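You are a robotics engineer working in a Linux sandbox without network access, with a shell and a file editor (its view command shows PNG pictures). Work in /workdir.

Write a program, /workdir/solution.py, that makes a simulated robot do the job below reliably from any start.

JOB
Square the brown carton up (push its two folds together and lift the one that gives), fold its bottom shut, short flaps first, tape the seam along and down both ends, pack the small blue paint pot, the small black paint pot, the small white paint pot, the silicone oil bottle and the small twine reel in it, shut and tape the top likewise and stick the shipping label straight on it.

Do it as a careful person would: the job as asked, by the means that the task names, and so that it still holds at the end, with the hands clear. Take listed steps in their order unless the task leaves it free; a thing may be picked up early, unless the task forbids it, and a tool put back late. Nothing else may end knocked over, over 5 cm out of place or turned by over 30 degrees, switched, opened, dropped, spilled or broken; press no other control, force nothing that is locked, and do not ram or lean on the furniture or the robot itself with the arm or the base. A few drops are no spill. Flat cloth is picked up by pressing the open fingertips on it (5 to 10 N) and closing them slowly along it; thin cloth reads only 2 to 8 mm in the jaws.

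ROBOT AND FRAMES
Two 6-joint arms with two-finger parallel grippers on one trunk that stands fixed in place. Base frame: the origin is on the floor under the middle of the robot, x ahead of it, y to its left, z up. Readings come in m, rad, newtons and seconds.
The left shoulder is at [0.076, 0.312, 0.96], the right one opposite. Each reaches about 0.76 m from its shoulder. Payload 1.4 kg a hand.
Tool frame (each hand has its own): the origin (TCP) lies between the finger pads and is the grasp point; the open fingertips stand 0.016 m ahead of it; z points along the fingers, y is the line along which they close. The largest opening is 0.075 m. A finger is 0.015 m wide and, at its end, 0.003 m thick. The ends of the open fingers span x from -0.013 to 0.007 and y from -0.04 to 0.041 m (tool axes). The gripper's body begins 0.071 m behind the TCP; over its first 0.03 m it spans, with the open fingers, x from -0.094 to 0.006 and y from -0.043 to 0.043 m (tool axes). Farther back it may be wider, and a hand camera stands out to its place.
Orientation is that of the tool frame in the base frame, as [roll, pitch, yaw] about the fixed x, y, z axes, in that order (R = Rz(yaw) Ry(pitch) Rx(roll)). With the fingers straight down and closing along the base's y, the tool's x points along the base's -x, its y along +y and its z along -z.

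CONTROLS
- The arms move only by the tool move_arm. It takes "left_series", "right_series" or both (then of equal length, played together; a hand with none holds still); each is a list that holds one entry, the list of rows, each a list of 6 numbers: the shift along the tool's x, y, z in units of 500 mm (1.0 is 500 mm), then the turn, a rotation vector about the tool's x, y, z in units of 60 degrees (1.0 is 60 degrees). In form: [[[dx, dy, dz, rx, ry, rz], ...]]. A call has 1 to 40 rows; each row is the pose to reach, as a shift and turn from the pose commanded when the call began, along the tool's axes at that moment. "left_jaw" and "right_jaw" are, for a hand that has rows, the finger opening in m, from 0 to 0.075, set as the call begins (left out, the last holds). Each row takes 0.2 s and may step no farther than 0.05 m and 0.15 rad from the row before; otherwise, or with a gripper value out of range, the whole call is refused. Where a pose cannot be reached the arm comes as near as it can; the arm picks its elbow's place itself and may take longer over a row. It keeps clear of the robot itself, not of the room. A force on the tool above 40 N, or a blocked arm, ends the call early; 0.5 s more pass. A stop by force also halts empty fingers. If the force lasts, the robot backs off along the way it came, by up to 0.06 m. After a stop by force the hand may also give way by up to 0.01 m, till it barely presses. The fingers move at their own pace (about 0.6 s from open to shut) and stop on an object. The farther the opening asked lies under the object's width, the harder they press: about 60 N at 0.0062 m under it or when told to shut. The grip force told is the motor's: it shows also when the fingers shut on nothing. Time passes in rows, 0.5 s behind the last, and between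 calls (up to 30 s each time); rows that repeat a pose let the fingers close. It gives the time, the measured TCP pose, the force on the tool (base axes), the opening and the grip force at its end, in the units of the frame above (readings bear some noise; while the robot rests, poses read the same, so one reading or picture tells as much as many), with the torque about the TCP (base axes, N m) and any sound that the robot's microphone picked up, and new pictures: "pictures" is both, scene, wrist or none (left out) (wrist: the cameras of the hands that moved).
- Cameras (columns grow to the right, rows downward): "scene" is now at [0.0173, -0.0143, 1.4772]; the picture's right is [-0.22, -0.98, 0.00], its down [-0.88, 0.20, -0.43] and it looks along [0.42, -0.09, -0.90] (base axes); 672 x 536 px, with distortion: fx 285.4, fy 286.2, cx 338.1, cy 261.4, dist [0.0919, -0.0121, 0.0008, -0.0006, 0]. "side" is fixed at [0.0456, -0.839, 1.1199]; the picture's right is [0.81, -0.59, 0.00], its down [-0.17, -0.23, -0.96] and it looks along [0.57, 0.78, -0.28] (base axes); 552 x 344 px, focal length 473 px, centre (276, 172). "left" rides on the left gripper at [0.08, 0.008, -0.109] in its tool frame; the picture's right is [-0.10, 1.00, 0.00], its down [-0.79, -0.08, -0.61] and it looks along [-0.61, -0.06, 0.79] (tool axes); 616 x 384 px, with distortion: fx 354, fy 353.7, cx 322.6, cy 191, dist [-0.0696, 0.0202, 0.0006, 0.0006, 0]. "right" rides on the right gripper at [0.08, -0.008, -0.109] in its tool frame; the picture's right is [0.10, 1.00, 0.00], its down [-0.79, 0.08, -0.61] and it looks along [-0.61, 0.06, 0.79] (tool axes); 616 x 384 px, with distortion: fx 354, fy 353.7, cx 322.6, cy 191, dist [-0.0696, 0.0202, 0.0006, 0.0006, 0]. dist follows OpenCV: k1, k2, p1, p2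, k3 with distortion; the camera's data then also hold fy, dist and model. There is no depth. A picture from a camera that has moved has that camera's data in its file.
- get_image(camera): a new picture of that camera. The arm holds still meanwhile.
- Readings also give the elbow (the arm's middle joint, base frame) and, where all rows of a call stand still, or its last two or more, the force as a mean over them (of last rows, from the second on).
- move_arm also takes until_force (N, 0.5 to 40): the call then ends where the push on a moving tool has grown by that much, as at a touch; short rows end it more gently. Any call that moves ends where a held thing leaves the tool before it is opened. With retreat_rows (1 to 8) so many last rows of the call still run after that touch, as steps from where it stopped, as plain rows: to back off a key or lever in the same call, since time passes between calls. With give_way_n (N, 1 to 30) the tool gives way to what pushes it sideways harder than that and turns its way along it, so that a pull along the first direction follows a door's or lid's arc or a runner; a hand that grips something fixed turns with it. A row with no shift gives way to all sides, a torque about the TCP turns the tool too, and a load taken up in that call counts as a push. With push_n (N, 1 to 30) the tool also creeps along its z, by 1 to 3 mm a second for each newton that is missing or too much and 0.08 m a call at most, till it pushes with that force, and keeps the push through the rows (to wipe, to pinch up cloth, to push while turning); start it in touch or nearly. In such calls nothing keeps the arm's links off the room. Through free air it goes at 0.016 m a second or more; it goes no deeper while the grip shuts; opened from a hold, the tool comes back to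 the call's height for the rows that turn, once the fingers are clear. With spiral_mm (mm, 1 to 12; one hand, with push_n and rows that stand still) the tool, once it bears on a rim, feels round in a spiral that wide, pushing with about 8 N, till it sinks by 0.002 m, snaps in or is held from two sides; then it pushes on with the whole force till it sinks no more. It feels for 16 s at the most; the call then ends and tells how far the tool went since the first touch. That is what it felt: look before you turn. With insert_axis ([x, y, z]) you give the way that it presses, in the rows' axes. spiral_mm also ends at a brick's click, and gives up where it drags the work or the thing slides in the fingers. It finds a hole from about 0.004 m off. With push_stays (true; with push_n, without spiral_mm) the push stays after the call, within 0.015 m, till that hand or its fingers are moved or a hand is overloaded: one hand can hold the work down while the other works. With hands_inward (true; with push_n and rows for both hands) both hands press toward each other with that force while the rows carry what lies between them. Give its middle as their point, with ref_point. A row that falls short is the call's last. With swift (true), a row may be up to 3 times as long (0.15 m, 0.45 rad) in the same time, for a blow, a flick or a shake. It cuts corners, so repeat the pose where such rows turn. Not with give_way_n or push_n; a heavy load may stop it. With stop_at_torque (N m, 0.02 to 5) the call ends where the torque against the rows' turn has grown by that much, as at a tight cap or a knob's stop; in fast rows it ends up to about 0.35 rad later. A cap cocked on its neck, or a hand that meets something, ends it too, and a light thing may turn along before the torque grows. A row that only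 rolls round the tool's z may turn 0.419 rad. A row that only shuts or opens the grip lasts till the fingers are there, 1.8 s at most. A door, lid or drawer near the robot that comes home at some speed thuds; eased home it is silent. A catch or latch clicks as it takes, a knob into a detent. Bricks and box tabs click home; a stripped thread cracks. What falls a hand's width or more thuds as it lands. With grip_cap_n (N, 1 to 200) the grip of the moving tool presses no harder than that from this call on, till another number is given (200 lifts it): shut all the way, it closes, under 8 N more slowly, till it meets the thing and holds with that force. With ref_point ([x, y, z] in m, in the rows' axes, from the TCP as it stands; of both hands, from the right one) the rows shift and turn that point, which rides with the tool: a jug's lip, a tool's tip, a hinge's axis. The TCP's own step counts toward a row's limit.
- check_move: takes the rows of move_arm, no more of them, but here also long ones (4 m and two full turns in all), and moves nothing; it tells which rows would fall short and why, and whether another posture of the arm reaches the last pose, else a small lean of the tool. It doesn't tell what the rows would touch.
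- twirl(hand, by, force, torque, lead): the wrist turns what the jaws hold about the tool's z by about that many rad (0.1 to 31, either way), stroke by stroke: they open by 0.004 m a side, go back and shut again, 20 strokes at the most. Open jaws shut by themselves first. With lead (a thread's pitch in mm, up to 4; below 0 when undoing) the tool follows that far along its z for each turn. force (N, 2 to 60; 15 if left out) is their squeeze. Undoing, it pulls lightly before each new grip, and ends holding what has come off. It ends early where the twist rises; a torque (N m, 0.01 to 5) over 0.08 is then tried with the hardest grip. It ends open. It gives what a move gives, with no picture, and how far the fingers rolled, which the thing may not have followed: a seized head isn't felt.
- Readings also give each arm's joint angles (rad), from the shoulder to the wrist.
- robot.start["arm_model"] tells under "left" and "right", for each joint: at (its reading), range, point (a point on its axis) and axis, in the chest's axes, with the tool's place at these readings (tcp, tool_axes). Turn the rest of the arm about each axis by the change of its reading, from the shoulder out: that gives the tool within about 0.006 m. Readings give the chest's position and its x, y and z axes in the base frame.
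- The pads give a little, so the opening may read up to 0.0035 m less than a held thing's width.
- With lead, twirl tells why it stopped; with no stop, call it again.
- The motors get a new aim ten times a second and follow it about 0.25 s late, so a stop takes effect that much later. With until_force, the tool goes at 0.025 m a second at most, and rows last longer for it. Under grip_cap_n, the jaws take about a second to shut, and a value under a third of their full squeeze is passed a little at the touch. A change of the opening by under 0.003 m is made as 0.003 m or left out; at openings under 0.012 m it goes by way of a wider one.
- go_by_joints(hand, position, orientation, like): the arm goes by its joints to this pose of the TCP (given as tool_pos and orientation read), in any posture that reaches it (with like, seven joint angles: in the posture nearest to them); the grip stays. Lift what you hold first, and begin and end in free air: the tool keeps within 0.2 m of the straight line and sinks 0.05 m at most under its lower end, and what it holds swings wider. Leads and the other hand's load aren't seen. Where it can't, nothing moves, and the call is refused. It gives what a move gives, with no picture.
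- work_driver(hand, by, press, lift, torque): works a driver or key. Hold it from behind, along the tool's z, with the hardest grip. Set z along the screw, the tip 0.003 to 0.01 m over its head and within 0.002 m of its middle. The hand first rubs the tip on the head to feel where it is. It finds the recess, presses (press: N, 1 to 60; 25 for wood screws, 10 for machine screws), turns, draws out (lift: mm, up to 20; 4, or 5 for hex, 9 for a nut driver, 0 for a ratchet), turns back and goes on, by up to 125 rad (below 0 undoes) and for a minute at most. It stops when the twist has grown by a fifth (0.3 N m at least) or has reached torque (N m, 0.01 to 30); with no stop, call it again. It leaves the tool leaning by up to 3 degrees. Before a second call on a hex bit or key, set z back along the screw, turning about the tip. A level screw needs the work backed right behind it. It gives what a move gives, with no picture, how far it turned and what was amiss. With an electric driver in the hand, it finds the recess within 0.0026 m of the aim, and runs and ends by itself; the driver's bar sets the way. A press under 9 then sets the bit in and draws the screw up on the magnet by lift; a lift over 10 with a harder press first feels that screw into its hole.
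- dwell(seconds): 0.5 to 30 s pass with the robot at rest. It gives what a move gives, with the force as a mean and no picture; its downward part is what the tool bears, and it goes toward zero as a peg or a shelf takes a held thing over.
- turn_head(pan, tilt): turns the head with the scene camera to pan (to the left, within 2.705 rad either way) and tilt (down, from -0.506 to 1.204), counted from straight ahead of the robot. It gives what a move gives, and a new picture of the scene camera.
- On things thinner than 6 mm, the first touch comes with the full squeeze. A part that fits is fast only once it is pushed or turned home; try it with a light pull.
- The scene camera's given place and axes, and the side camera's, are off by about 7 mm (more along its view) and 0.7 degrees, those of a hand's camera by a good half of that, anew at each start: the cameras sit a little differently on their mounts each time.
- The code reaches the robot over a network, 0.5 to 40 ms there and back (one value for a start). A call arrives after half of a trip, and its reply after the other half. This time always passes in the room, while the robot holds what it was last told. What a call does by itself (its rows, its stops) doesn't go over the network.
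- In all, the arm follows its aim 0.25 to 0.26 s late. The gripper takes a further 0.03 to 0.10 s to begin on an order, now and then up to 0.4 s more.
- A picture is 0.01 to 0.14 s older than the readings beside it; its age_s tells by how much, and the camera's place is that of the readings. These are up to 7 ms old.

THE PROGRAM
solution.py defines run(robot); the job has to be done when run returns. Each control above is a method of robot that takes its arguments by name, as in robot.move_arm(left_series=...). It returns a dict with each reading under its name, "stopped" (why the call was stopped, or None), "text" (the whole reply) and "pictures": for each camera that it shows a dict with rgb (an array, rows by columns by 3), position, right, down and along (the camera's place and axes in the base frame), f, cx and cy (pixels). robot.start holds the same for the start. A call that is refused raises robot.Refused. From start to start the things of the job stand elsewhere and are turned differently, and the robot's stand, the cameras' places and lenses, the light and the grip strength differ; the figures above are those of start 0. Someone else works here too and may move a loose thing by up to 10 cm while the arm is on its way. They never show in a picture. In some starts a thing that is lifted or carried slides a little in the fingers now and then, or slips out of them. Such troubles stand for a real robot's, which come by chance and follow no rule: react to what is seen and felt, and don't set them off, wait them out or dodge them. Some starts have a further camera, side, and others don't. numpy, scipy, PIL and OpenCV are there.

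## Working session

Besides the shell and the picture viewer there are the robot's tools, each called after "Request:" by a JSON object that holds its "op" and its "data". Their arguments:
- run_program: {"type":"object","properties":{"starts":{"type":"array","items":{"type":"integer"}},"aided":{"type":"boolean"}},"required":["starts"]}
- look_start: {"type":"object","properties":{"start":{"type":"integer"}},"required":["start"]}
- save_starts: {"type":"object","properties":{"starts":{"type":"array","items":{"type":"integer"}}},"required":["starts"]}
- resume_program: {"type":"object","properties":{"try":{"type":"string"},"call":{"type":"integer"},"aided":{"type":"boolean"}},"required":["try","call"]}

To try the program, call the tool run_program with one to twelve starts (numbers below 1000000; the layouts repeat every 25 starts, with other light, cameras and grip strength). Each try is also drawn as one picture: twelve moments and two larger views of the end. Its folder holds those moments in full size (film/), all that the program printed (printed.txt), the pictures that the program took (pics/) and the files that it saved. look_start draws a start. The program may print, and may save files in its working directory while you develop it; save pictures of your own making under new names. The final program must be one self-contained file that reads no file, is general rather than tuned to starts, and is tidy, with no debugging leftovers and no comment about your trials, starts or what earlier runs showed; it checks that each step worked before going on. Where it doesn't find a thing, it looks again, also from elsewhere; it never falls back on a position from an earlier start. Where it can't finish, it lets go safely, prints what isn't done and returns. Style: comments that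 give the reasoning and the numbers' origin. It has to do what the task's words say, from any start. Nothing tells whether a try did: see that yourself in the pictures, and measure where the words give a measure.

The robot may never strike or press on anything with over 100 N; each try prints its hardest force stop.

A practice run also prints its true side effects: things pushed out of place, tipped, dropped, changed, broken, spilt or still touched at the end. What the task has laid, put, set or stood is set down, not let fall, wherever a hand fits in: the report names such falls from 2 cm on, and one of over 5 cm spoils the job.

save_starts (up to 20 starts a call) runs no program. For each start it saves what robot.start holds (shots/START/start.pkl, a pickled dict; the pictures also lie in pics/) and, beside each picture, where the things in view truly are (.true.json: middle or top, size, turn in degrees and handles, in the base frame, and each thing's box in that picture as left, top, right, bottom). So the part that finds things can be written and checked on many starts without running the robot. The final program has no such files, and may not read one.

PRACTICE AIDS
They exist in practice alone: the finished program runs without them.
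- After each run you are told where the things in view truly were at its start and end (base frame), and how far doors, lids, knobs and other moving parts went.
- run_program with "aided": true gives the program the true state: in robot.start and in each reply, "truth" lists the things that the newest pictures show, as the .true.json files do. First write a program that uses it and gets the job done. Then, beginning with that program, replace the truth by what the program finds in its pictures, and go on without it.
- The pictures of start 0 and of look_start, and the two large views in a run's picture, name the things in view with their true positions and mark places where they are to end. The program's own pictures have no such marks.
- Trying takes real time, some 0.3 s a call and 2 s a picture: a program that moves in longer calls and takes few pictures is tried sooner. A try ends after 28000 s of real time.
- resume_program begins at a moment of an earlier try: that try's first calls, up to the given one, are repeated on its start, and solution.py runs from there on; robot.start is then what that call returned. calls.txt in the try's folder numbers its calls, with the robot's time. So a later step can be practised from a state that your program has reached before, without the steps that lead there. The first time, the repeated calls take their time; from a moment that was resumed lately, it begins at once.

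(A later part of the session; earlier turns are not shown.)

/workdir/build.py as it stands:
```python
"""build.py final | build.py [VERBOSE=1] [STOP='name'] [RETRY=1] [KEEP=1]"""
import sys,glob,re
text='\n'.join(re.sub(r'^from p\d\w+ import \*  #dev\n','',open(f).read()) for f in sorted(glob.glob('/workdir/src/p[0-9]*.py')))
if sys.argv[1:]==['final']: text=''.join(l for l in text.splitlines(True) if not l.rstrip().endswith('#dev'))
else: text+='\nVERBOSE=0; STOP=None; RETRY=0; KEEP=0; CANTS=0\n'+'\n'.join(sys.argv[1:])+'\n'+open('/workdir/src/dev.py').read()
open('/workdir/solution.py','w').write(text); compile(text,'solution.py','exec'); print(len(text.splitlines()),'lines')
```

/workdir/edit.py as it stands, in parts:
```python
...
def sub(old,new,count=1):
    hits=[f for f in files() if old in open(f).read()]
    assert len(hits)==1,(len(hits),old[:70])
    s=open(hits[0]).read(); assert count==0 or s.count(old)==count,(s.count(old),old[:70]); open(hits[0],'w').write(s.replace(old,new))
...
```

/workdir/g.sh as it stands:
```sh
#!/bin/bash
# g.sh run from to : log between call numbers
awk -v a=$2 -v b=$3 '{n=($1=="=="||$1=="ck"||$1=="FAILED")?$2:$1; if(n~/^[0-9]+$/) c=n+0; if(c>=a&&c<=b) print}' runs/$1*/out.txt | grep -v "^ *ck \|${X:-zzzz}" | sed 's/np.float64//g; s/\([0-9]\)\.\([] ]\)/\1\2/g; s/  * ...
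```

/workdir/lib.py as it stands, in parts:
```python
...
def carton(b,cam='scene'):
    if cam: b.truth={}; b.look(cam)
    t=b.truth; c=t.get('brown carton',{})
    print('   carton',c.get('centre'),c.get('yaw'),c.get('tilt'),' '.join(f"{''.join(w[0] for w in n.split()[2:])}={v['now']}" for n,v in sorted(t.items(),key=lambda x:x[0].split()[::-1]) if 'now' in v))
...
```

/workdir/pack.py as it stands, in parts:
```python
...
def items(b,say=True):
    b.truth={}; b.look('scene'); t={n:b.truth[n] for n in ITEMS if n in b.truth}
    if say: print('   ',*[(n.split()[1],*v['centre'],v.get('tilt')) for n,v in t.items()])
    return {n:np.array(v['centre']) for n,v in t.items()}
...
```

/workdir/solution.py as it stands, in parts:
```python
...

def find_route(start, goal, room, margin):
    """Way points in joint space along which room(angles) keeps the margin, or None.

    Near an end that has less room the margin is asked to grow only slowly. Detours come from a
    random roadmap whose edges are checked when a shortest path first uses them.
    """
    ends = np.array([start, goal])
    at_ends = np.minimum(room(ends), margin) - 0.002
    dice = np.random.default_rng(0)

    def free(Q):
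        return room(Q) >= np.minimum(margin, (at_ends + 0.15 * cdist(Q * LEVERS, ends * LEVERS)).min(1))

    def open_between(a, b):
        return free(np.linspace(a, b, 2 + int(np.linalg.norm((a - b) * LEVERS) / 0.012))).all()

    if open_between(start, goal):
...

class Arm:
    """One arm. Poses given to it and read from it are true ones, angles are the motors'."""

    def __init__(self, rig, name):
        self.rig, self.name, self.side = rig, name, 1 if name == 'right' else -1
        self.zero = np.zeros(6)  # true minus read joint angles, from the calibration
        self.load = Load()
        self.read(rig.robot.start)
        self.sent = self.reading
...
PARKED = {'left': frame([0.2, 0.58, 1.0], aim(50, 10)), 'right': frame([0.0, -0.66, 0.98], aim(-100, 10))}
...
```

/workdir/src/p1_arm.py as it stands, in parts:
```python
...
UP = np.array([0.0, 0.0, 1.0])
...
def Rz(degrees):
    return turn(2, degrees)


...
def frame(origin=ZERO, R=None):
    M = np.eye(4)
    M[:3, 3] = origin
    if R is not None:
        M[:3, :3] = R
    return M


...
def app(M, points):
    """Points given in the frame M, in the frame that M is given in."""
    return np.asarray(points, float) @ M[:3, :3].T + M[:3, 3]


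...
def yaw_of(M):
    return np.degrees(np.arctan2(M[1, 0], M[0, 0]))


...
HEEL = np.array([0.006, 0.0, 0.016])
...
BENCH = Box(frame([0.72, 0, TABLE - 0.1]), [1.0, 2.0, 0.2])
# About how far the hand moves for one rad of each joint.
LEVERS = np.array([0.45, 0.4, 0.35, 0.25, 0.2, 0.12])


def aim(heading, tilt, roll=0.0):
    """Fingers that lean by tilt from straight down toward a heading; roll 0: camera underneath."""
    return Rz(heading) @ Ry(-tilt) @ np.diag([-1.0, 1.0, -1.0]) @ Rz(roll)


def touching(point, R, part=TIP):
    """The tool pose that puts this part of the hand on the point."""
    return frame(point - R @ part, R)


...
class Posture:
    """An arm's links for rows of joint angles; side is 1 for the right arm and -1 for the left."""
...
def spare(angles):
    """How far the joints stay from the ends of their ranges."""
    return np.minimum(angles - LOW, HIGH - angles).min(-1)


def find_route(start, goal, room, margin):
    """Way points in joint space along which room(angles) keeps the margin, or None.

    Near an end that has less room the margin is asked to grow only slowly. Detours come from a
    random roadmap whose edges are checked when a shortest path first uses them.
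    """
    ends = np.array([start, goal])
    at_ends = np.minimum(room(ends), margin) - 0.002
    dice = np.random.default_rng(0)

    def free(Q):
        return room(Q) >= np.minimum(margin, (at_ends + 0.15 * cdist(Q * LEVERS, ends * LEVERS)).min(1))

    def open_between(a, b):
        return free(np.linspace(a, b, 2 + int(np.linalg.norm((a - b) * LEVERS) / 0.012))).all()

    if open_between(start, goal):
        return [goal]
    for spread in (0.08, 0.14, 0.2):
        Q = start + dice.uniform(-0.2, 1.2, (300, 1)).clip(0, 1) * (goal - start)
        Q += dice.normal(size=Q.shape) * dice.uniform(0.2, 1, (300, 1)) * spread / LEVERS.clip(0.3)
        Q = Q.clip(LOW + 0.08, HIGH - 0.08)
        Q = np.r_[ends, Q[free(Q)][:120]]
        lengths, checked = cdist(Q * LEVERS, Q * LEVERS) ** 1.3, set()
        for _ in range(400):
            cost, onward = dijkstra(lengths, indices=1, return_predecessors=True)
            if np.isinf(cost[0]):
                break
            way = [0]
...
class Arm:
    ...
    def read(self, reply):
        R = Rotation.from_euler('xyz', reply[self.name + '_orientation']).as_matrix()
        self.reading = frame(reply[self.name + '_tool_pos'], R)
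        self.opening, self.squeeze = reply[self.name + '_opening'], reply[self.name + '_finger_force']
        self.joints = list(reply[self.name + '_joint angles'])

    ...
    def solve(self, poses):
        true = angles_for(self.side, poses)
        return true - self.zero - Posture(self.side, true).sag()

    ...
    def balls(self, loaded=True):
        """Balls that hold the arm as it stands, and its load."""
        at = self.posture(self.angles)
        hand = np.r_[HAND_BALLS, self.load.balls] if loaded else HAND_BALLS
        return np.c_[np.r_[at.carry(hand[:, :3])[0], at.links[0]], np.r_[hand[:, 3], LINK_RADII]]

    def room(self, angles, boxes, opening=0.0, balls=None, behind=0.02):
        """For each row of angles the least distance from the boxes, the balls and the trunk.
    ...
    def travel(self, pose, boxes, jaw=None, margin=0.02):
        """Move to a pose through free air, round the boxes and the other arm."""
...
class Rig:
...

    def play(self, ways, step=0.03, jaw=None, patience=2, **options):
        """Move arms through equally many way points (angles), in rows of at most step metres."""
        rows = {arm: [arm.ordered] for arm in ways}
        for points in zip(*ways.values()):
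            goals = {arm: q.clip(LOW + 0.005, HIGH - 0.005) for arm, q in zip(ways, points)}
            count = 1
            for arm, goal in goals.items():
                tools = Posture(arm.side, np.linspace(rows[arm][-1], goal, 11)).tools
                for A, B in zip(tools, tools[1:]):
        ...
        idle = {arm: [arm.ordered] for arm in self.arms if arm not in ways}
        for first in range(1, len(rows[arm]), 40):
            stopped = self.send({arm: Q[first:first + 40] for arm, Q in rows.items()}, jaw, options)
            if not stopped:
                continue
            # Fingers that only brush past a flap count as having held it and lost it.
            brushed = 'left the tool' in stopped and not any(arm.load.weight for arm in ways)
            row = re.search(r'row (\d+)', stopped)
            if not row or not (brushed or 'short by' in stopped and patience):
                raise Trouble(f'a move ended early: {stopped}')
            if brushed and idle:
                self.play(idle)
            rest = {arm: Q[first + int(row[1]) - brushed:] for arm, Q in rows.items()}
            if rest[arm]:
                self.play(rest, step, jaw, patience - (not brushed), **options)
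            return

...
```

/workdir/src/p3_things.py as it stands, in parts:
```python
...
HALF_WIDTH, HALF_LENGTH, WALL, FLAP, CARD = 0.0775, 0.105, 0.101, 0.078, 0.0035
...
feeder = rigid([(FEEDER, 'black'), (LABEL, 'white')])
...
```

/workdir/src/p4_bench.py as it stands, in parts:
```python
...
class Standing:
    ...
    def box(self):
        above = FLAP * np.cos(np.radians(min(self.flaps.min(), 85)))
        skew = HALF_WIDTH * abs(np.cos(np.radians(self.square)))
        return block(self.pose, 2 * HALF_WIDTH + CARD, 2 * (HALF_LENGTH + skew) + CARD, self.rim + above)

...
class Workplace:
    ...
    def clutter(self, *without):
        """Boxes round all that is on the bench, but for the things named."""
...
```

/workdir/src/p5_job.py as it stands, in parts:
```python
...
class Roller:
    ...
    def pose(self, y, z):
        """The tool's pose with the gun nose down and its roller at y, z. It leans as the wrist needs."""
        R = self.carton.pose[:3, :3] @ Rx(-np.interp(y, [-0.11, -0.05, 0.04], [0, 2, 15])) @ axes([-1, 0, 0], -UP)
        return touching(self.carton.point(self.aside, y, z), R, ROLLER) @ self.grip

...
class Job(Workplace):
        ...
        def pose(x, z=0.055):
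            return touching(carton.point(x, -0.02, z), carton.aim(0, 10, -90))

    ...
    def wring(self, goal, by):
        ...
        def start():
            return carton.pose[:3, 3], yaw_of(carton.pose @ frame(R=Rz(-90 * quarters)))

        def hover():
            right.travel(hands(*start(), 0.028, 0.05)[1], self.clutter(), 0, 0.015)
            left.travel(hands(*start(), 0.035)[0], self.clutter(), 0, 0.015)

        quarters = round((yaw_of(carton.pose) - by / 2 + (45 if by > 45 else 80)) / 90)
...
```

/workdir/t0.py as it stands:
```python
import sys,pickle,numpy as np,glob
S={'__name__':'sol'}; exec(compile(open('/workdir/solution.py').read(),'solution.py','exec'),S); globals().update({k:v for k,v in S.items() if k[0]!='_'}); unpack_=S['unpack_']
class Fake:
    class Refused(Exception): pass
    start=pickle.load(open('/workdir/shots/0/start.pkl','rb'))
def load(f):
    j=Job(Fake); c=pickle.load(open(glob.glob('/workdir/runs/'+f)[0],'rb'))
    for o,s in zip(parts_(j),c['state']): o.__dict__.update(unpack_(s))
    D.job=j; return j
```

```bash
cd /workdir; cat > /tmp/e.py <<'EOF'
from edit import *
sub('''    def play(self, ways, step=0.03, jaw=None, patience=2, **options):''','''    def play(self, ways, step=0.03, jaw=None, patience=2, brushes=0, **options):''')
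sub('''            if not row or not (brushed or 'short by' in stopped and patience):''','''            if not row or not (brushed and brushes < 30 or 'short by' in stopped and patience):''')
sub('''            rest = {arm: Q[first + int(row[1]) - brushed:] for arm, Q in rows.items()}
            if rest[arm]:
                self.play(rest, step, jaw, patience - (not brushed), **options)''','''            if brushed and idle and brushes % 5 == 4:
                jaw = min(arm.opening + 0.004, 0.075)  # a flap that is cocked between them stops every row
            rest = {arm: Q[first + int(row[1]) - brushed:] for arm, Q in rows.items()}
            if rest[arm]:
                self.play(rest, step, jaw, patience - (not brushed), brushes + brushed, **options)''')
EOF
PYTHONPATH=. python /tmp/e.py && python build.py VERBOSE=1 RETRY=1; X="lost\|^(\|droop" W=150 ./g.sh 123_start44 821 925 | cut -c1-150; ls runs/123_start44/ck09*; cat d2.sh; cat > /tmp/w1.py <<'EOF'
exec(open('t0.py').read())
j=load('123_start44/ck0916.pkl'); print(j.edge,j.carton.pose[:2,3],yaw_of(j.carton.pose),j.home[:2,3]); print([(i.name,p[:2,3]) for i,p in j.items.items()],j.feeder[:2,3])
arm=j.left; carton=j.carton
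for dx,dy in ((0,0),(0.02,0),(0.04,0),(0.02,0.02),(-0.02,0)):
  place=carton.pose[:3,3]+[dx,dy,0]
  for heading in (4,-40,-90):
    M=frame(place+UP*(carton.rim-0.03),Rz(heading)); half=HALF_WIDTH
    near=app(M,[-half-0.004-0.035*(heading==4),0.023,0]); share,swing=np.interp(heading,[-100,30],[0,1]),np.interp(place[0],[0.43,0.46],[0,8])
    P=touching(near,aim(-68+swing*share,52+10*share,90)); q=arm.solve(P)
    print(dx,dy,heading,q[0].round(2),spare(q).round(2),'trunk',arm.room(q,[]).round(3),'clutter',arm.room(q,j.clutter('carton')).round(3))
EOF
python /tmp/w1.py
```

```text
2731 lines
 821 C [0.383 -0.318] 2 [88 44 95 44 95] 0.94 0.95 0.5 e 
== 821 t999 (860s) tape the first half of the bottom seam
 822 C [0.383 -0.318] 2 [88 43 95 43 95] 0.94 0.95 0.5 e 
 823 C [0.382 -0.318] 2 [88 43 95 43 95] 0.94 0.95 0.5 e 
 826 C [0.382 -0.318] 2 [88 43 95 43 95] 0.93 0.93 0.5 e [-6 -5] bb=38 fb=42 lb=96 rb=96 lw=88
 829 wrung l [8 115 140] o0 F[-3 8 -2] r [15 -113 159] o0 F[-2 -4 -0]
 833 C [0.409 -0.292] 7 [88 43 95 43 95] 0.95 0.95 0.5 e 
 bar lean (10, 55) [0.265 0.136]
 834 C [0.409 -0.292] 7 [88 43 95 43 95] 0.95 0.94 0.5 e 
 836 C [0.409 -0.292] 7 [88 43 95 43 95] 1.00 0.84 0.5 e [-6 -5] bb=38 fb=42 lb=96 rb=96 lw=88
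 843 bar r [67 -58 193] o0 F[1 0 8]
 845 C [0.427 -0.293] 11 [88 78 95 78 95] 0.97 0.56 1.6 e [-6 -4] bb=74 fb=72 lb=96 rb=96 lw=88
 847 C [0.43 -0.293] 9 [88 78 95 78 95] 0.99 0.55 0.8 e [-3 -5] bb=74 fb=72 lb=96 rb=96 lw=88
 855 held 42 l [-2 69 192] o44 F[0 -0 10] r [39 -55 180] o0 F[1 -0 7]
 858 C [0.43 -0.293] 10 [89 90 90 90 90] 1.00 0.72 0.7 e [-4 -5] bb=90 fb=90 lb=96 rb=96 ft=3 lw=88
 859 see tape gun [0.209 -0.746] 5 0.98 0.79 1.5 e 
 861 see tape gun [0.213 -0.75] 5 0.99 0.89 0.3 e [-7 -5 0] -1 
 873 held [-0 -0 0] [0.1 0 0] 0.68 roller moved [6 1 0] ('e', array([1., -4., -7]), array([0., -4., -7]))
 873 held [-0 -0 2] [0.1 2.2 0.2] 0.65 roller moved [5 1 0] ('e', array([2., -3., -7]), array([1., -4., -7]))
 heard 904 snap
 heard 11 1
 912 C [0.431 -0.294] 11 [88 90 90 90 90] 0.97 0.90 0.5 e 
 end 195 [-0.076 -0.107 0.072] [0.028 -0.107 0.172] [0.004 -0.107 0.144]
 covered 1.0
== 916 t1148 (1014s) turn the carton round for the rest of the bottom seam
 917 C [0.431 -0.294] 10 [88 90 90 90 90] 0.97 0.90 0.5 e 
 918 C [0.431 -0.294] 10 [88 90 90 91 90] 0.97 0.90 0.5 e 
 NARROW 919 left
 NARROW 919 left
Could not turn the carton round for the rest of the bottom seam: the left arm finds no way to [0.31 -0.28 0.89].
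FAILED 919 ['turn_round:2369', 'place_carton:2591', 'place_carton:2365', 'wring:2307', 'approach:1244', 'hover:2304', 'travel:463']
 924 C [0.431 -0.294] 10 [88 90 90 91 90] 0.97 0.90 0.5 e 
 flaps [90 90 91 90] bb=90 fb=90 lb=96 rb=96 ft=2
runs/123_start44/ck0916.pkl
runs/123_start44/ck0928.pkl
runs/123_start44/ck0940.pkl
runs/123_start44/ck0952.pkl
#!/bin/bash
# dry runs split over two processes
A=(); B=(); i=0; for s in "$@"; do if (( i++ % 2 )); then B+=($s); else A+=($s); fi; done
cd /workdir; export OMP_NUM_THREADS=1; python dry.py ${A[@]} > /tmp/a.txt 2>&1 & python dry.py ${B[@]} > /tmp/b.txt 2>&1; wait; cat /tmp/a.txt /tmp/b.txt | sed "s/np.float64//g; s/array//g; s/'//g"
0.2300000000000001 [ 0.431 -0.294] 10.506050039733738 [ 0.41  -0.297]
[('blue paint pot', array([ 0.301, -0.107])), ('black paint pot', array([ 0.313, -0.03 ])), ('white paint pot', array([0.327, 0.046])), ('oil bottle', array([ 0.39 , -0.088])), ('twine reel', array([0.401, 0.002]))] [ 0.549 -0.022]
0 0 4 [ 1.23  0.72  1.68 -0.34  1.61 -1.61] [0.45] trunk [0.014] clutter [0.014]
0 0 -40 [ 1.04  0.65  1.74 -0.27  1.46 -1.71] [0.35] trunk [0.051] clutter [0.051]
0 0 -90 [ 0.91  0.76  1.48 -0.04  1.35 -1.8 ] [0.26] trunk [0.078] clutter [0.078]
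0.02 0 4 [ 1.21  0.75  1.61 -0.31  1.67 -1.58] [0.48] trunk [0.016] clutter [0.016]
0.02 0 -40 [ 1.02  0.69  1.68 -0.25  1.47 -1.7 ] [0.36] trunk [0.055] clutter [0.055]
0.02 0 -90 [ 0.88  0.81  1.39  0.01  1.34 -1.82] [0.24] trunk [0.086] clutter [0.086]
0.04 0 4 [ 1.19  0.79  1.55 -0.28  1.67 -1.58] [0.48] trunk [0.022] clutter [0.022]
0.04 0 -40 [ 0.99  0.72  1.61 -0.21  1.47 -1.71] [0.35] trunk [0.061] clutter [0.061]
0.04 0 -90 [ 0.85  0.86  1.29  0.06  1.32 -1.83] [0.22] trunk [0.095] clutter [0.095]
0.02 0.02 4 [ 1.2   0.69  1.73 -0.36  1.65 -1.59] [0.47] trunk [0.021] clutter [0.021]
0.02 0.02 -40 [ 1.    0.63  1.78 -0.29  1.45 -1.71] [0.35] trunk [0.06] clutter [0.06]
0.02 0.02 -90 [ 0.85  0.75  1.5  -0.04  1.32 -1.83] [0.22] trunk [0.089] clutter [0.089]
-0.02 0 4 [ 1.27  0.7   1.72 -0.36  1.65 -1.59] [0.47] trunk [0.007] clutter [0.007]
-0.02 0 -40 [ 1.08  0.62  1.8  -0.3   1.49 -1.69] [0.37] trunk [0.045] clutter [0.045]
-0.02 0 -90 [ 0.94  0.72  1.56 -0.08  1.38 -1.78] [0.28] trunk [0.071] clutter [0.071]
```

```bash
cd /workdir; sed -n 1,60p dry.py; cat > /tmp/w1.py <<'EOF'
exec(open('t0.py').read())
j=load('123_start44/ck0916.pkl')
arm=j.left; carton=j.carton
place=carton.pose[:3,3]; heading=10.5
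def hands(out,up,sw=0,tl=0):
    M=frame(place+UP*(carton.rim-0.03+up),Rz(heading)); half=HALF_WIDTH
    near,far=app(M,[[-half-0.004-out,0.023,0],[half+0.006+out,0.007,0.01]]); share,swing=np.interp(heading,[-100,30],[0,1]),np.interp(place[0],[0.43,0.46],[0,8])
    return touching(near,aim(-68+swing*share+sw,52+10*share+tl,90)),touching(far,aim(heading,0),HEEL)
j.right.sent=j.right.reading=Posture(1,j.right.solve(hands(0.028,0.05)[1])).tools[0]
for sw,tl in ((0,0),(-6,0),(0,-8),(-6,-8),(0,-16)):
  for out,up in ((0.035,0),(0.035,0.05)):
    q=arm.solve(hands(out,up,sw,tl)[0]); print(sw,tl,out,up,spare(q).round(2),'trunk',arm.room(q,[]).round(3),'carton',arm.room(q,[carton.box()]).round(3),'clutter',arm.room(q,j.clutter('carton')).round(3),'arm',arm.room(q,[],0,j.right.balls()).round(3),
       [find_route(arm.angles,q[0],lambda Q:arm.room(Q,[BENCH,*j.clutter()],0,j.right.balls()),m) is not None for m in (0.015,0.005)])
EOF
python /tmp/w1.py
```

```text
"""dry run on the 25 layouts: ideal arms, things are where they are expected"""
import sys,pickle,os,traceback; sys.path.insert(0,'/workdir/src')
import numpy as np,lay
L=pickle.load(open('/workdir/layouts.pkl','rb')); src=open('/workdir/solution.py').read().replace('abs(x) > 0.014 or not 0.045 < y < 0.095','False'); S={'__name__':'sol'}; exec(compile(src,'solution.py','exec'),S); globals().update({k:v for k,v in S.items() if k[0]!='_'})
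S['check']=S['check_held']=S['trace']=lambda *a,**k:None
class Fake:
    class Refused(Exception): pass
    def __init__(s,n): s.start=pickle.load(open(f'/workdir/shots/{n}/start.pkl','rb'))
def send(self,rows,jaw,options):
    for arm,Q in rows.items():
        tools=Posture(arm.side,Q).tools; arm.sent=tools[-1]; q=arm.ordered; arm.reading=Posture(arm.side,q).tools[0]
        if jaw is not None: arm.opening=jaw
        Q=angles_for(arm.side,tools); Q=Q-arm.__dict__.get("ahead",0); fr=[f for f in traceback.extract_stack() if f.filename=='solution.py']; where=[f'{f.name}:{f.lineno}' for f in fr if f.name not in('play','go','lead','travel','grip')][-1]
        skip=('carton','handle','gun',*ITEMS) if 'gun' in where else ('carton',*([cur[0]] if cur[0] else []))
        c=arm.room(Q,job.clutter(*skip),arm.opening,behind=0).min(); o=arm.room(Q,[],arm.opening,arm.other.balls()).min()
        if job.carton and any(f.name in('travel','pack') for f in fr) and not any(f.name=='wring' for f in fr):
            cc=arm.room(Q,job.carton.plates(job.carton.pose,job.carton.square,*job.carton.flaps),arm.opening).min()
            if cc<0.008: warn.setdefault(where+' carton',[]).append(round(cc*1000))
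        if c<0.005: warn.setdefault(where+' room',[]).append(round(c*1000))
        elif o<-0.0: warn.setdefault(where+' other',[]).append(round(o*1000))
Rig.send=send
_target=Arm.target
def target(self,pose,push=ZERO,part=TIP,lag=0.0):
    q=_target(self,pose,push,part,lag); push=push*min(1,8/(np.linalg.norm(push)+1e-6)); q=_target(self,pose,push,part,lag); a=np.degrees(np.linalg.norm(turn_between(pose,self.posture(q-lag-self.give(self.solve(pose)[0].clip(LOW,HIGH),push,part)).tools[0])))
    self.ahead=self.give(self.solve(pose)[0].clip(LOW,HIGH),push,part)
    if a>8:
        where=[f'{f.name}:{f.lineno}' for f in traceback.extract_stack() if f.filename=='solution.py' and f.name not in('play','go','lead','travel','grip','<listcomp>','<dictcomp>')][-1]; warn.setdefault(where+' lean',[]).append(-round(a))
    return q
Arm.target=target; Arm.lag=lambda s,*a:np.zeros(6); Arm.angles=property(lambda s:s.ordered-s.give(s.ordered))
def grip(self,jaw,force=None):
    f=traceback.extract_stack()[-2].name; self.squeeze=3; self.opening=jaw or (0.021 if 'gun' in f else cur[0].held if cur[0] else 0.007 if 'crease' in f else 0.003); return self.opening
Arm.grip=grip
Workplace.track=lambda self,what,model,pose,turns=(0,),shape=(),*a,**k:Sighting([None],pose,np.array(shape,float),ZERO,1,1)
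Workplace.see_gun_in_hand=lambda s:s.grip; Workplace.feel_gun=lambda s:None
def climb(self,z):
    for zz in (z,-0.02,0.0155): self.move(-0.119,zz,np.array([0,4.,0]))
    self.move(-0.1,0.0155,-6*UP); return -0.119
Roller.climb=climb
def move(self,y,z,push=ZERO):
    pose=self.pose(self.carton,y,z,np.interp(y,[-0.11,-0.05,0.04],[0,2,15]))@self.grip; self.arm.target(pose,self.carton.pose[:3,:3]@push,self.part); self.arm.go(pose)
Roller.move=move
Roller.run=lambda s,end:[s.move(y,0.0155,-6*UP) for y in np.linspace(s.place[1],end,4)]
Standing.raised_flaps=lambda s,p:s.flaps
cur=[None]; ONLY=os.environ.get('ONLY','').split(',') if os.environ.get('ONLY') else None
def which(self):
    if self.carton.rim==BOTTOM_UP: self.park(); self.look_at_end(); self.lying=self.carton.pose@frame([0.03,0,0]); self.carton=None; self.square=90.0
    else: self.look_at_end()
Workplace.see_which_way_up=which; Job.check_tape=lambda s:s.look_at_end()
Workplace.locate_item=lambda s,item,*a,**k:s.items[item]
_take=Job.take_item
def take_item(self,arm,item,*a):
    r=_take(self,arm,item,*a); m=(p.draw([drum(item.width/2+0.003,0,item.height,self.items[item][:3,3])])>0)&(p.draw([drum(0.024,0,i.height,M[:3,3]) for i,M in self.items.items() if i is not item])==0)
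    if apart(self.items[item],first[item])<0.01: p.layers['mat'][m]=1; p.layers['bench'][m]=0
    return r
Job.take_item=take_item
for n in map(int,sys.argv[1:]):
    o=L[n]; job=Job(Fake(n)); warn={}; p=Picture.__new__(Picture); p.__dict__.update(o['pic'].__dict__); p.layers={}; p.layers['bench']=np.maximum(p.layer('bench'),((p.draw([a for a,_ in flat_carton(o['flat'])])>0)|p.hidden).astype(np.float32)); p.layer('mat'); p.hidden=p.hidden&False; job.eye.scene=lambda *a:p; job.eye.take=lambda *a:p
    job.edge=o['edge']; job.lying=o['flat']; job.feeder=o['feeder']; job.items=dict(zip(ITEMS,[o['items'][k] for k in (0,1,2,4,3)]))
    job.gun=job.gun_home=frame([job.edge+0.14,min(a[:,1].min() for a,_ in flat_carton(job.lying))-0.14,0.769],Rz(-6))
    first=dict(job.items); print('#',n,end=' ')
0 0 0.035 0 [0.45] trunk [0.011] carton [0.011] clutter [0.011] arm [0.011] [False, True]
0 0 0.035 0.05 [0.45] trunk [0.015] carton [0.015] clutter [0.015] arm [-0.013] [True, True]
-6 0 0.035 0 [0.38] trunk [0.018] carton [0.018] clutter [0.018] arm [0.018] [True, True]
-6 0 0.035 0.05 [0.38] trunk [0.022] carton [0.022] clutter [0.022] arm [-0.009] [True, True]
0 -8 0.035 0 [0.46] trunk [0.011] carton [0.011] clutter [0.011] arm [-0.004] [True, True]
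0 -8 0.035 0.05 [0.46] trunk [0.013] carton [0.013] clutter [0.013] arm [-0.027] [True, True]
-6 -8 0.035 0 [0.38] trunk [0.017] carton [0.017] clutter [0.017] arm [0.008] [False, True]
-6 -8 0.035 0.05 [0.38] trunk [0.019] carton [0.019] clutter [0.019] arm [-0.021] [True, True]
0 -16 0.035 0 [0.46] trunk [0.012] carton [0.012] clutter [0.012] arm [-0.024] [True, True]
0 -16 0.035 0.05 [0.46] trunk [0.011] carton [0.011] clutter [0.011] arm [-0.038] [True, True]
```

```bash
cd /workdir; cat >> /tmp/w1.py <<'EOF'
import time,inspect
src=open('solution.py').read(); a=src.index('def find_route'); b=src.index('class Arm:'); code=src[a:b].replace('np.random.default_rng(0)','DICE'); DICE=np.random.default_rng(1)
exec(code)
for who in ('right first','left first'):
  if who=='left first': j.right.sent=j.right.reading=Posture(1,j.right.solve(PARKED['right'])).tools[0]
  q=arm.solve(hands(0.035,0)[0])
  for m in (0.015,0.005):
    t=time.time(); print(who,m,[int(find_route(arm.angles,q[0],lambda Q:arm.room(Q,[BENCH,*j.clutter()],0,j.right.balls()),m) is not None) for _ in range(8)],round(time.time()-t))
j.left.sent=j.left.reading=Posture(-1,q).tools[0]; arm=j.right; q=arm.solve(hands(0.028,0.05)[1])
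print('right after',[int(find_route(arm.angles,q[0],lambda Q:arm.room(Q,[BENCH,*j.clutter()],0,j.left.balls()),0.015) is not None) for _ in range(8)])
EOF
sed -i 's/^for sw,tl in .*/for sw,tl in ():/' /tmp/w1.py; python /tmp/w1.py
```

```text
right first 0.015 [1, 0, 1, 0, 0, 0, 1, 1] 62
right first 0.005 [1, 1, 1, 1, 1, 1, 0, 1] 32
left first 0.015 [1, 1, 1, 1, 1, 1, 1, 1] 2
left first 0.005 [1, 1, 1, 1, 1, 1, 1, 1] 2
right after [1, 1, 1, 1, 1, 1, 1, 1]
```

```bash
cd /workdir; cat > /tmp/e.py <<'EOF'
from edit import *
sub('''            right.travel(hands(*start(), 0.028, 0.05)[1], self.clutter(), 0, 0.015)
            left.travel(hands(*start(), 0.035)[0], self.clutter(), 0, 0.015)
''','''            # The left hand has the narrower way, so it goes first.
            left.travel(hands(*start(), 0.035)[0], self.clutter(), 0, 0.015)
            right.travel(hands(*start(), 0.028, 0.05)[1], self.clutter(), 0, 0.015)
''')
sub('''    dice = np.random.default_rng(0)

    def free''','''
    def free''')
sub('''        Q = start + dice.uniform(-0.2, 1.2, (300, 1)).clip(0, 1) * (goal - start)
        Q += dice.normal(size=Q.shape) * dice.uniform(0.2, 1, (300, 1)) * spread / LEVERS.clip(0.3)''','''        Q = start + DICE.uniform(-0.2, 1.2, (300, 1)).clip(0, 1) * (goal - start)
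        Q += DICE.normal(size=Q.shape) * DICE.uniform(0.2, 1, (300, 1)) * spread / LEVERS.clip(0.3)''')
sub('''LEVERS = np.array([0.45, 0.4, 0.35, 0.25, 0.2, 0.12])
''','''LEVERS = np.array([0.45, 0.4, 0.35, 0.25, 0.2, 0.12])
DICE = np.random.default_rng(0)
''')
EOF
PYTHONPATH=. python /tmp/e.py && python build.py VERBOSE=1 RETRY=1; W=170 ./g.sh 123_start52 30 925 | cut -c1-170 | head -70; ls runs/123_start52/film
```

```text
2732 lines
 37 see tape gun [0.448 -0.693] -1 0.99 0.85 1.2 e 
 37 see label [0.63 -0.073] 3 0.64 0.61 1.1 e [-6 -5 0] 1 
 37 see blue paint pot [0.488 0.078] 0 1.00 0.82 1.6 e [-12 -5] 0 
 37 see black paint pot [0.483 0.001] 0 1.00 0.84 1.6 e [-13 -4] 0 
 37 see white paint pot [0.484 -0.078] 0 1.00 0.86 1.7 e [-8 -5] 0 
 37 see oil bottle [0.414 0.051] 0 0.91 0.64 1.6 e [-4 -3] 0 
 37 see twine reel [0.405 -0.04] 0 1.00 0.82 0.9 e [-9 -4] 0 
== 37 t79 (94s) make room
 39 see tape gun [0.448 -0.693] -2 0.99 0.85 1.2 e 
 41 UNSURE tape gun [0.457 -0.692] -4 0.29 0.42 7.2 e [-6 0 0] -4 
 42 see tape gun [0.448 -0.692] -2 0.99 0.83 1.2 e [-15 -0 0] -2 
 57 see tape gun [0.291 -0.775] 7 0.98 0.86 1.2 e 
 rest [0.28 -0.77] 10 flat [0.43 -0.285] -10 ((-70, 48, 90), array([0.177, 0.011])) ((26, 45, 90), array([0.717, 0.022])) home [0.425 -0.268]
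== 57 t115 (151s) square the carton up
 58 C [0.484 -0.291] -1 [2] 1.00 0.95 0.6 e [-12 -5] -1 
 59 C [0.484 -0.291] -1 [2] 1.00 0.95 0.6 e [-12 -5] -1 
 61 C [0.484 -0.291] -1 [2] 1.00 0.69 0.6 e [-12 -5] -1 lw=2
 68 C [0.436 -0.29] -13 [2] 0.99 0.94 0.7 e [-10 -4] 0 
 leans (-60, 54, 90) -0.24 [0.313 0] 35 45 90 [0.691 0.018]
 69 C [0.435 -0.29] -13 [2] 0.99 0.94 0.7 e [-11 -4] 0 
 73 C [0.435 -0.29] -13 [2] 0.99 0.91 0.7 e [-11 -4] 0 lw=2
 77 F4 a0 l [-4 106 5] o0 F[-4 10 7] r [1 -269 10] o9 F[-5 -8 6]
 78 F12 a0 l [-3 108 3] o0 F[-3 18 7] r [0 -272 8] o9 F[-7 -13 5]
 79 F12 a12 l [-4 108 3] o0 F[-4 19 8] r [8 -271 36] o9 F[-3 -14 0]
 80 F6 a20 l [-4 107 5] o0 F[-4 13 8] r [8 -266 55] o9 F[-2 -10 -0]
 81 F2 a40 l [-4 106 5] o0 F[-8 12 11] r [17 -255 106] o9 F[-1 -8 -0]
 DEV 83 right 104mm 24deg [0.08 0.03 0.07 0.25 -0.17 0.03] 4 
 DEV 84 right 133mm 31deg [0.1 0.05 0.08 0.32 -0.21 0.02] 4 
 84 85 l [-4 106 5] o0 F[-7 10 9] r [66 -210 204] o9 F[-0 -17 10]
Could not square the carton up: the carton has tilted instead of opening.
FAILED 85 ['square_up:1723', 'push_folds:1702']
 92 C [0.457 -0.299] -2 [2] 1.00 0.95 0.6 e [-11 -5] -1 
 upright 0.65 1.45
 93 C [0.457 -0.299] -2 [2] 0.98 0.95 0.6 e [-11 -5] -1 
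 94 C [0.457 -0.298] -2 [2] 0.99 0.95 0.6 e [-11 -4] -1 
 96 C [0.457 -0.299] -2 [2] 0.99 0.68 0.6 e [-11 -5] -1 lw=2
 103 C [0.436 -0.295] -14 [2] 0.99 0.94 0.7 e [-11 -5] 0 
 leans (-60, 54, 90) -0.24 [0.314 0] 35 45 90 [0.691 0.014]
 104 C [0.436 -0.295] -14 [2] 0.99 0.94 0.7 e [-11 -5] 0 
 107 C [0.436 -0.295] -14 [2] 0.99 0.91 0.7 e [-11 -5] 0 lw=2
 111 F4 a0 l [-1 108 5] o0 F[0 7 3] r [-0 -274 11] o9 F[-4 -9 5]
 112 F12 a0 l [0 110 3] o0 F[4 13 4] r [-1 -275 7] o8 F[-7 -15 3]
 113 F12 a12 l [2 112 3] o0 F[2 13 4] r [8 -270 37] o8 F[-2 -14 -0]
 114 F6 a20 l [2 111 5] o0 F[2 8 4] r [6 -263 56] o9 F[-2 -9 0]
 115 F2 a40 l [9 118 5] o0 F[0 6 5] r [14 -245 106] o9 F[-1 -8 1]
 118 85 l [19 131 5] o0 F[2 8 4] r [3 -126 154] o9 F[0 -6 2]
 119 top l [19 131 5] o0 F[2 6 4] r [5 -125 155] o9 F[-0 -5 8]
 121 free r [-27 -110 136] o9 F[-0 -1 1]
 122 over r [-32 -12 87] o9 F[-1 0 0]
 123 back r [-14 -88 140] o9 F[1 -1 0]
 124 off r [-1 -113 225] o9 F[0 0 -1]
 126 UNSURE carton [0.436 -0.295] -14 [80] 0.00 0.41 10.0 e [-61 -128] -1 
 126 UNSURE carton [0.436 -0.205] 14 [80] 0.23 0.64 2.4 e [-61 -38] 27 
 127 UNSURE carton [0.454 -0.206] 16 [82] 0.20 0.64 2.0 e [-43 -39] 29 
 129 UNSURE carton [0.46 -0.209] 15 [79] 0.20 0.64 2.2 e [-37 -42] 28 
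 131 UNSURE carton [0.452 -0.199] 15 [80] 0.21 0.64 2.4 e [-45 -32] 28 
Could not square the carton up: the carton is not to be seen.
FAILED 131 ['square_up:1726', 'locate_lying:1257', 'track:1238', 'find:1227']
 135 UNSURE carton [0.498 -0.167] -13 [2] 0.44 0.68 2.0 e [1 -0] 0 
 upright 0.75 0.89
Could not square the carton up: the carton is not to be seen.
FAILED 135 ['take_stock:2485', 'see_open_carton:1348']
 138 UNSURE carton [0.571 -0.191] -10 [-6] 0.49 0.69 1.2 e [74 -24] 3 
 upright 0.75 0.93
Could not square the carton up: the carton is not to be seen.
FAILED 138 ['take_stock:2485', 'see_open_carton:1348']
GAVE UP
00_0s.png
01_21s.png
02_56s.png
03_90s.png
04_115s.png
05_139s.png
06_171s.png
07_205s.png
08_244s.png
09_256s.png
10_262s.png
11_271s.png
```

View /workdir/runs/123_start52/film.png

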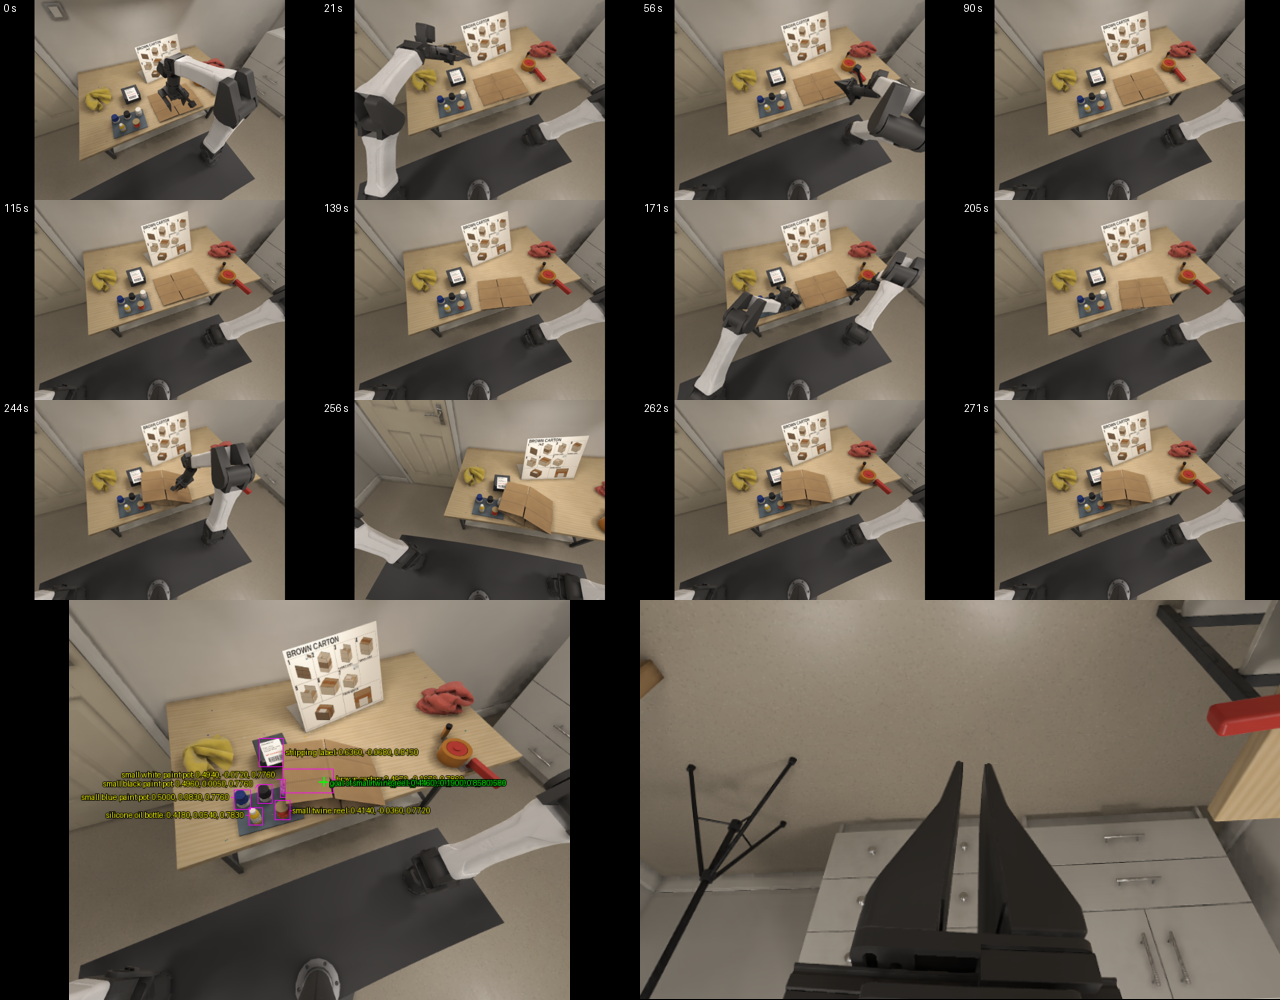

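```bash
cd /workdir; for r in runs/123_* runs/120_*; do echo "# $r $(grep -m1 leans $r/out.txt | cut -c4-60)"; grep -m7 " F12 a12\| F6 a20\| F2 a40\| 85 l\| top l\| free r" $r/out.txt | head -6 | sed 's/np.float64//g; s/\([0-9]\)\.\([] ]\)/\1\2/g; s/  */ /g; s/\[ /[/g; s/ \]/]/g; s/ o[0-9]* / /g' | cut -d' ' -f3- | sed -n '1p;3p;4p;6p' | tr '\n' '|'; echo; done
```

```text
# runs/123_start27 leans (-60, 54, 90) -0.25 [ 0.313 -0.   ] 26 45 90 [0.719
F12 a12 l [-4 110 -3] F[2 14 4] r [3 -267 38] F[-3 -14 1]|F2 a40 l [-0 112 -1] F[-0 4 4] r [12 -241 108] F[-1 -6 -0]|85 l [5 118 -1] F[1 4 4] r [2 -121 154] F[0 -4 2]|free r [2 -112 155] F[1 -1 6]|
# runs/123_start35 leans (-80, 42, -90) -0.01 [0.831 0.017] 62 45 90 [0.326 
F12 a12 l [-6 107 -3] F[-2 14 2] r [5 -264 33] F[-1 -16 1]|F2 a40 l [-5 108 -2] F[-1 3 2] r [4 -227 96] F[3 -6 0]|85 l [-5 108 -1] F[-2 2 2] r [-2 -117 154] F[2 -2 0]|free r [-4 -104 151] F[-0 -1 6]|
# runs/123_start43 leans (-70, 42, -90) -0.01 [0.213 0.016] 62 45 90 [0.645 
F12 a12 l [-4 110 0] F[1 15 3] r [10 -269 32] F[-3 -14 1]|F2 a40 l [3 115 2] F[3 2 4] r [10 -231 97] F[0 -5 -0]|85 l [3 115 2] F[3 2 3] r [2 -114 158] F[2 -3 4]|free r [2 -102 158] F[1 -1 8]|
# runs/123_start44 leans (-70, 42, 90) -0.19 [ 0.278 -0.   ] 26 45 90 [0.166
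F12 a12 l [-9 109 -2] F[-4 12 4] r [2 -268 38] F[1 -14 2]|F2 a40 l [-8 107 -0] F[-3 2 5] r [3 -231 102] F[1 -3 1]|85 l [-8 107 -0] F[-2 2 4] r [0 -122 155] F[3 -4 4]|free r [1 -105 155] F[2 -1 8]|
# runs/123_start45 leans (-80, 36, -90) -0.04 [0.178 0.014] 35 38 90 [0.305 
F12 a12 l [-3 106 -2] F[-1 14 2] r [4 -269 39] F[1 -14 1]|F2 a40 l [-1 107 1] F[-2 4 3] r [8 -247 102] F[2 -8 1]|85 l [-1 107 1] F[-0 2 2] r [-3 -111 155] F[1 -3 4]|free r [-4 -97 155] F[-0 -1 7]|
# runs/123_start52 leans (-60, 54, 90) -0.24 [0.313 0.   ] 35 45 90 [0.691 0
F12 a12 l [-4 108 3] F[-4 19 8] r [8 -271 36] F[-3 -14 0]|F2 a40 l [-4 106 5] F[-8 12 11] r [17 -255 106] F[-1 -8 -0]|85 l [-4 106 5] F[-7 10 9] r [66 -210 204] F[-0 -17 10]|F6 a20 l [2 111 5] F[2 8 4] r [6 -263 56] F[-2 -9 0]|
# runs/123_start59 leans (-80, 42, 90) -0.05 [0.131 0.011] 35 45 90 [0.525 0
F12 a12 l [-6 107 0] F[-3 14 4] r [3 -271 38] F[3 -17 1]|F2 a40 l [1 108 3] F[-2 3 4] r [7 -246 104] F[2 -7 1]|85 l [1 107 3] F[-1 2 4] r [-2 -114 155] F[2 -2 4]|free r [-0 -102 154] F[0 -1 7]|
# runs/123_start67 leans (-70, 42, -90) -0.07 [0.297 0.01 ] 44 45 90 [0.729 
F12 a12 l [-4 106 -1] F[5 12 4] r [10 -268 36] F[-3 -12 1]|F2 a40 l [-1 107 1] F[0 4 4] r [13 -229 104] F[1 -5 1]|85 l [-1 107 1] F[0 1 2] r [2 -113 157] F[3 -2 4]|free r [1 -107 155] F[0 -1 6]|
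# runs/123_start70 leans (-60, 54, 90) -0.26 [ 0.467 -0.001] 44 45 90 [0.373
F12 a12 l [-6 107 -2] F[-3 15 4] r [5 -270 37] F[4 -15 1]|F2 a40 l [-5 104 1] F[-1 3 4] r [5 -233 99] F[1 -6 2]|85 l [-5 105 1] F[-1 2 3] r [-1 -118 155] F[1 -3 4]|free r [-1 -103 155] F[1 -2 7]|
# runs/123_start78 leans (-90, 42, 90) -0.05 [0.365 0.013] 26 45 90 [0.355 0
F12 a12 l [-1 112 -1] F[-6 15 5] r [1 -272 38] F[6 -15 1]|F2 a40 l [-0 108 2] F[-2 5 6] r [5 -232 102] F[3 -5 2]|85 l [-0 108 2] F[-1 3 4] r [0 -111 155] F[4 -2 2]|free r [1 -97 154] F[1 -0 7]|
# runs/123_start84 leans (-80, 42, 90) -0.03 [0.143 0.013] 35 38 90 [0.421 0
F12 a12 l [-3 110 3] F[-1 14 4] r [3 -273 35] F[2 -15 1]|F2 a40 l [-2 106 6] F[-1 4 6] r [7 -255 102] F[1 -8 1]|85 l [-2 108 5] F[-1 3 4] r [3 -112 160] F[4 -4 6]|free r [4 -100 160] F[1 -0 8]|
# runs/123_start95 leans (-90, 42, -90) -0.07 [0.292 0.011] 26 45 90 [0.161 
F12 a12 l [-4 108 -3] F[-4 14 2] r [2 -272 38] F[2 -14 1]|F2 a40 l [-3 109 -1] F[-3 4 3] r [5 -250 107] F[2 -8 2]|85 l [-3 111 -1] F[-1 2 3] r [1 -111 158] F[3 -3 6]|free r [1 -99 159] F[0 -2 9]|
# runs/120_start26 leans (-60, 42, -90) -0.05 [0.932 0.013] 62 45 90 [0.469 
F12 a12 l [-4 111 -2] F[-1 15 2] r [6 -272 34] F[1 -14 1]|F2 a40 l [-3 112 -0] F[-2 3 5] r [9 -235 101] F[2 -6 1]|85 l [-3 112 0] F[-0 2 4] r [1 -113 158] F[3 -3 5]|free r [1 -100 158] F[1 -2 8]|
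# runs/120_start27 leans (-80, 36, 90) -0.16 [0.171 0.004] 53 38 90 [0.282 0
F12 a12 l [-9 109 -2] F[-2 16 6] r [1 -271 32] F[1 -15 0]|F2 a40 l [-8 107 1] F[-2 6 8] r [7 -253 98] F[1 -11 1]|85 l [-7 109 -0] F[-0 2 3] r [2 -109 158] F[3 -2 6]|free r [2 -102 158] F[2 -1 7]|
# runs/120_start28 leans (-80, 36, 90) -0.13 [0.149 0.006] 35 45 90 [0.471 0
F12 a12 l [-7 110 -2] F[-3 15 4] r [4 -271 38] F[2 -15 1]|F2 a40 l [-3 108 2] F[-0 1 2] r [5 -233 101] F[2 -8 2]|85 l [-3 108 2] F[-0 2 4] r [1 -113 156] F[2 -3 5]|free r [1 -101 155] F[2 -1 8]|
# runs/120_start34 leans (-80, 42, 90) -0.1 [0.108 0.009] 44 45 90 [0.219 0.
F12 a12 l [-4 108 1] F[-3 14 4] r [5 -269 37] F[3 -17 2]|F2 a40 l [-4 104 4] F[-1 1 4] r [6 -234 98] F[1 -5 2]|85 l [-4 104 4] F[-1 2 3] r [-1 -113 154] F[2 -1 3]|free r [-0 -99 154] F[3 -1 8]|
# runs/120_start35 leans (-80, 42, -90) -0.01 [0.73  0.018] 62 45 90 [0.403 
F12 a12 l [-8 106 -4] F[-1 14 2] r [4 -266 34] F[0 -15 2]|F2 a40 l [-7 109 -2] F[-1 5 4] r [10 -246 99] F[2 -10 1]|85 l [-7 111 -3] F[-0 2 2] r [-6 -113 153] F[0 -2 4]|free r [-6 -102 154] F[0 -1 8]|
# runs/120_start42 leans (-70, 42, -90) -0.02 [0.449 0.014] 62 45 90 [0.694 
F12 a12 l [-5 107 -2] F[2 13 4] r [8 -270 34] F[-3 -15 1]|F2 a40 l [-5 109 -0] F[-0 3 3] r [12 -235 99] F[0 -6 2]|85 l [-4 110 -1] F[1 2 2] r [3 -116 157] F[4 -3 6]|free r [3 -105 157] F[1 -0 8]|
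# runs/120_start44 leans (-50, 42, -90) -0.27 [ 0.698 -0.004] 35 38 90 [0.89
F12 a12 l [-7 110 -3] F[0 12 2] r [9 -269 38] F[2 -16 1]|F2 a40 l [-7 107 -1] F[-0 2 3] r [11 -232 101] F[0 -5 1]|85 l [-7 107 -1] F[-2 3 3] r [-4 -117 153] F[2 -3 2]|free r [-3 -103 153] F[1 -2 6]|
# runs/120_start45 leans (-60, 54, 90) -0.25 [ 0.396 -0.   ] 62 45 90 [0.147
F12 a12 l [-8 107 -2] F[-3 13 4] r [7 -269 34] F[2 -15 1]|F2 a40 l [-7 104 1] F[-1 2 3] r [6 -233 96] F[3 -7 -0]|85 l [-7 104 1] F[-1 1 3] r [-4 -117 154] F[2 -3 3]|free r [-4 -104 155] F[-0 -1 7]|
# runs/120_start53 leans (-80, 36, 90) -0.09 [0.237 0.01 ] 35 45 90 [0.311 0
F12 a12 l [-7 111 -1] F[-4 14 4] r [4 -267 38] F[3 -14 1]|F2 a40 l [-6 108 1] F[-1 3 4] r [4 -230 100] F[2 -6 1]|85 l [-6 108 1] F[-1 2 3] r [-3 -112 153] F[1 -2 2]|free r [-3 -101 153] F[2 -1 7]|
# runs/120_start59 leans (-70, 48, 90) -0.12 [0.285 0.007] 44 45 90 [0.304 0
F12 a12 l [-4 107 2] F[-3 15 5] r [4 -271 37] F[1 -16 1]|F2 a40 l [-4 104 5] F[-2 5 4] r [5 -233 102] F[2 -6 1]|85 l [-3 105 4] F[-1 2 3] r [-0 -111 157] F[3 -2 5]|free r [1 -100 156] F[1 -1 7]|
# runs/120_start61 leans (-70, 42, 90) -0.15 [0.299 0.003] 35 45 90 [0.4   0
F12 a12 l [-9 108 -3] F[-4 15 5] r [6 -271 36] F[4 -15 -0]|F2 a40 l [-7 106 0] F[-1 3 3] r [5 -233 99] F[2 -5 -0]|85 l [-7 106 0] F[-0 2 3] r [-0 -120 156] F[2 -3 3]|free r [0 -106 156] F[1 -2 7]|
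# runs/120_start70 leans (-80, 36, 90) -0.09 [0.197 0.01 ] 35 45 90 [0.202 0
F12 a12 l [-6 108 0] F[-5 15 5] r [3 -272 39] F[1 -13 1]|F2 a40 l [-5 106 2] F[-2 4 5] r [2 -233 99] F[2 -6 -0]|85 l [-5 106 2] F[-2 1 2] r [0 -114 155] F[3 -2 4]|free r [0 -104 155] F[0 -2 8]|
```

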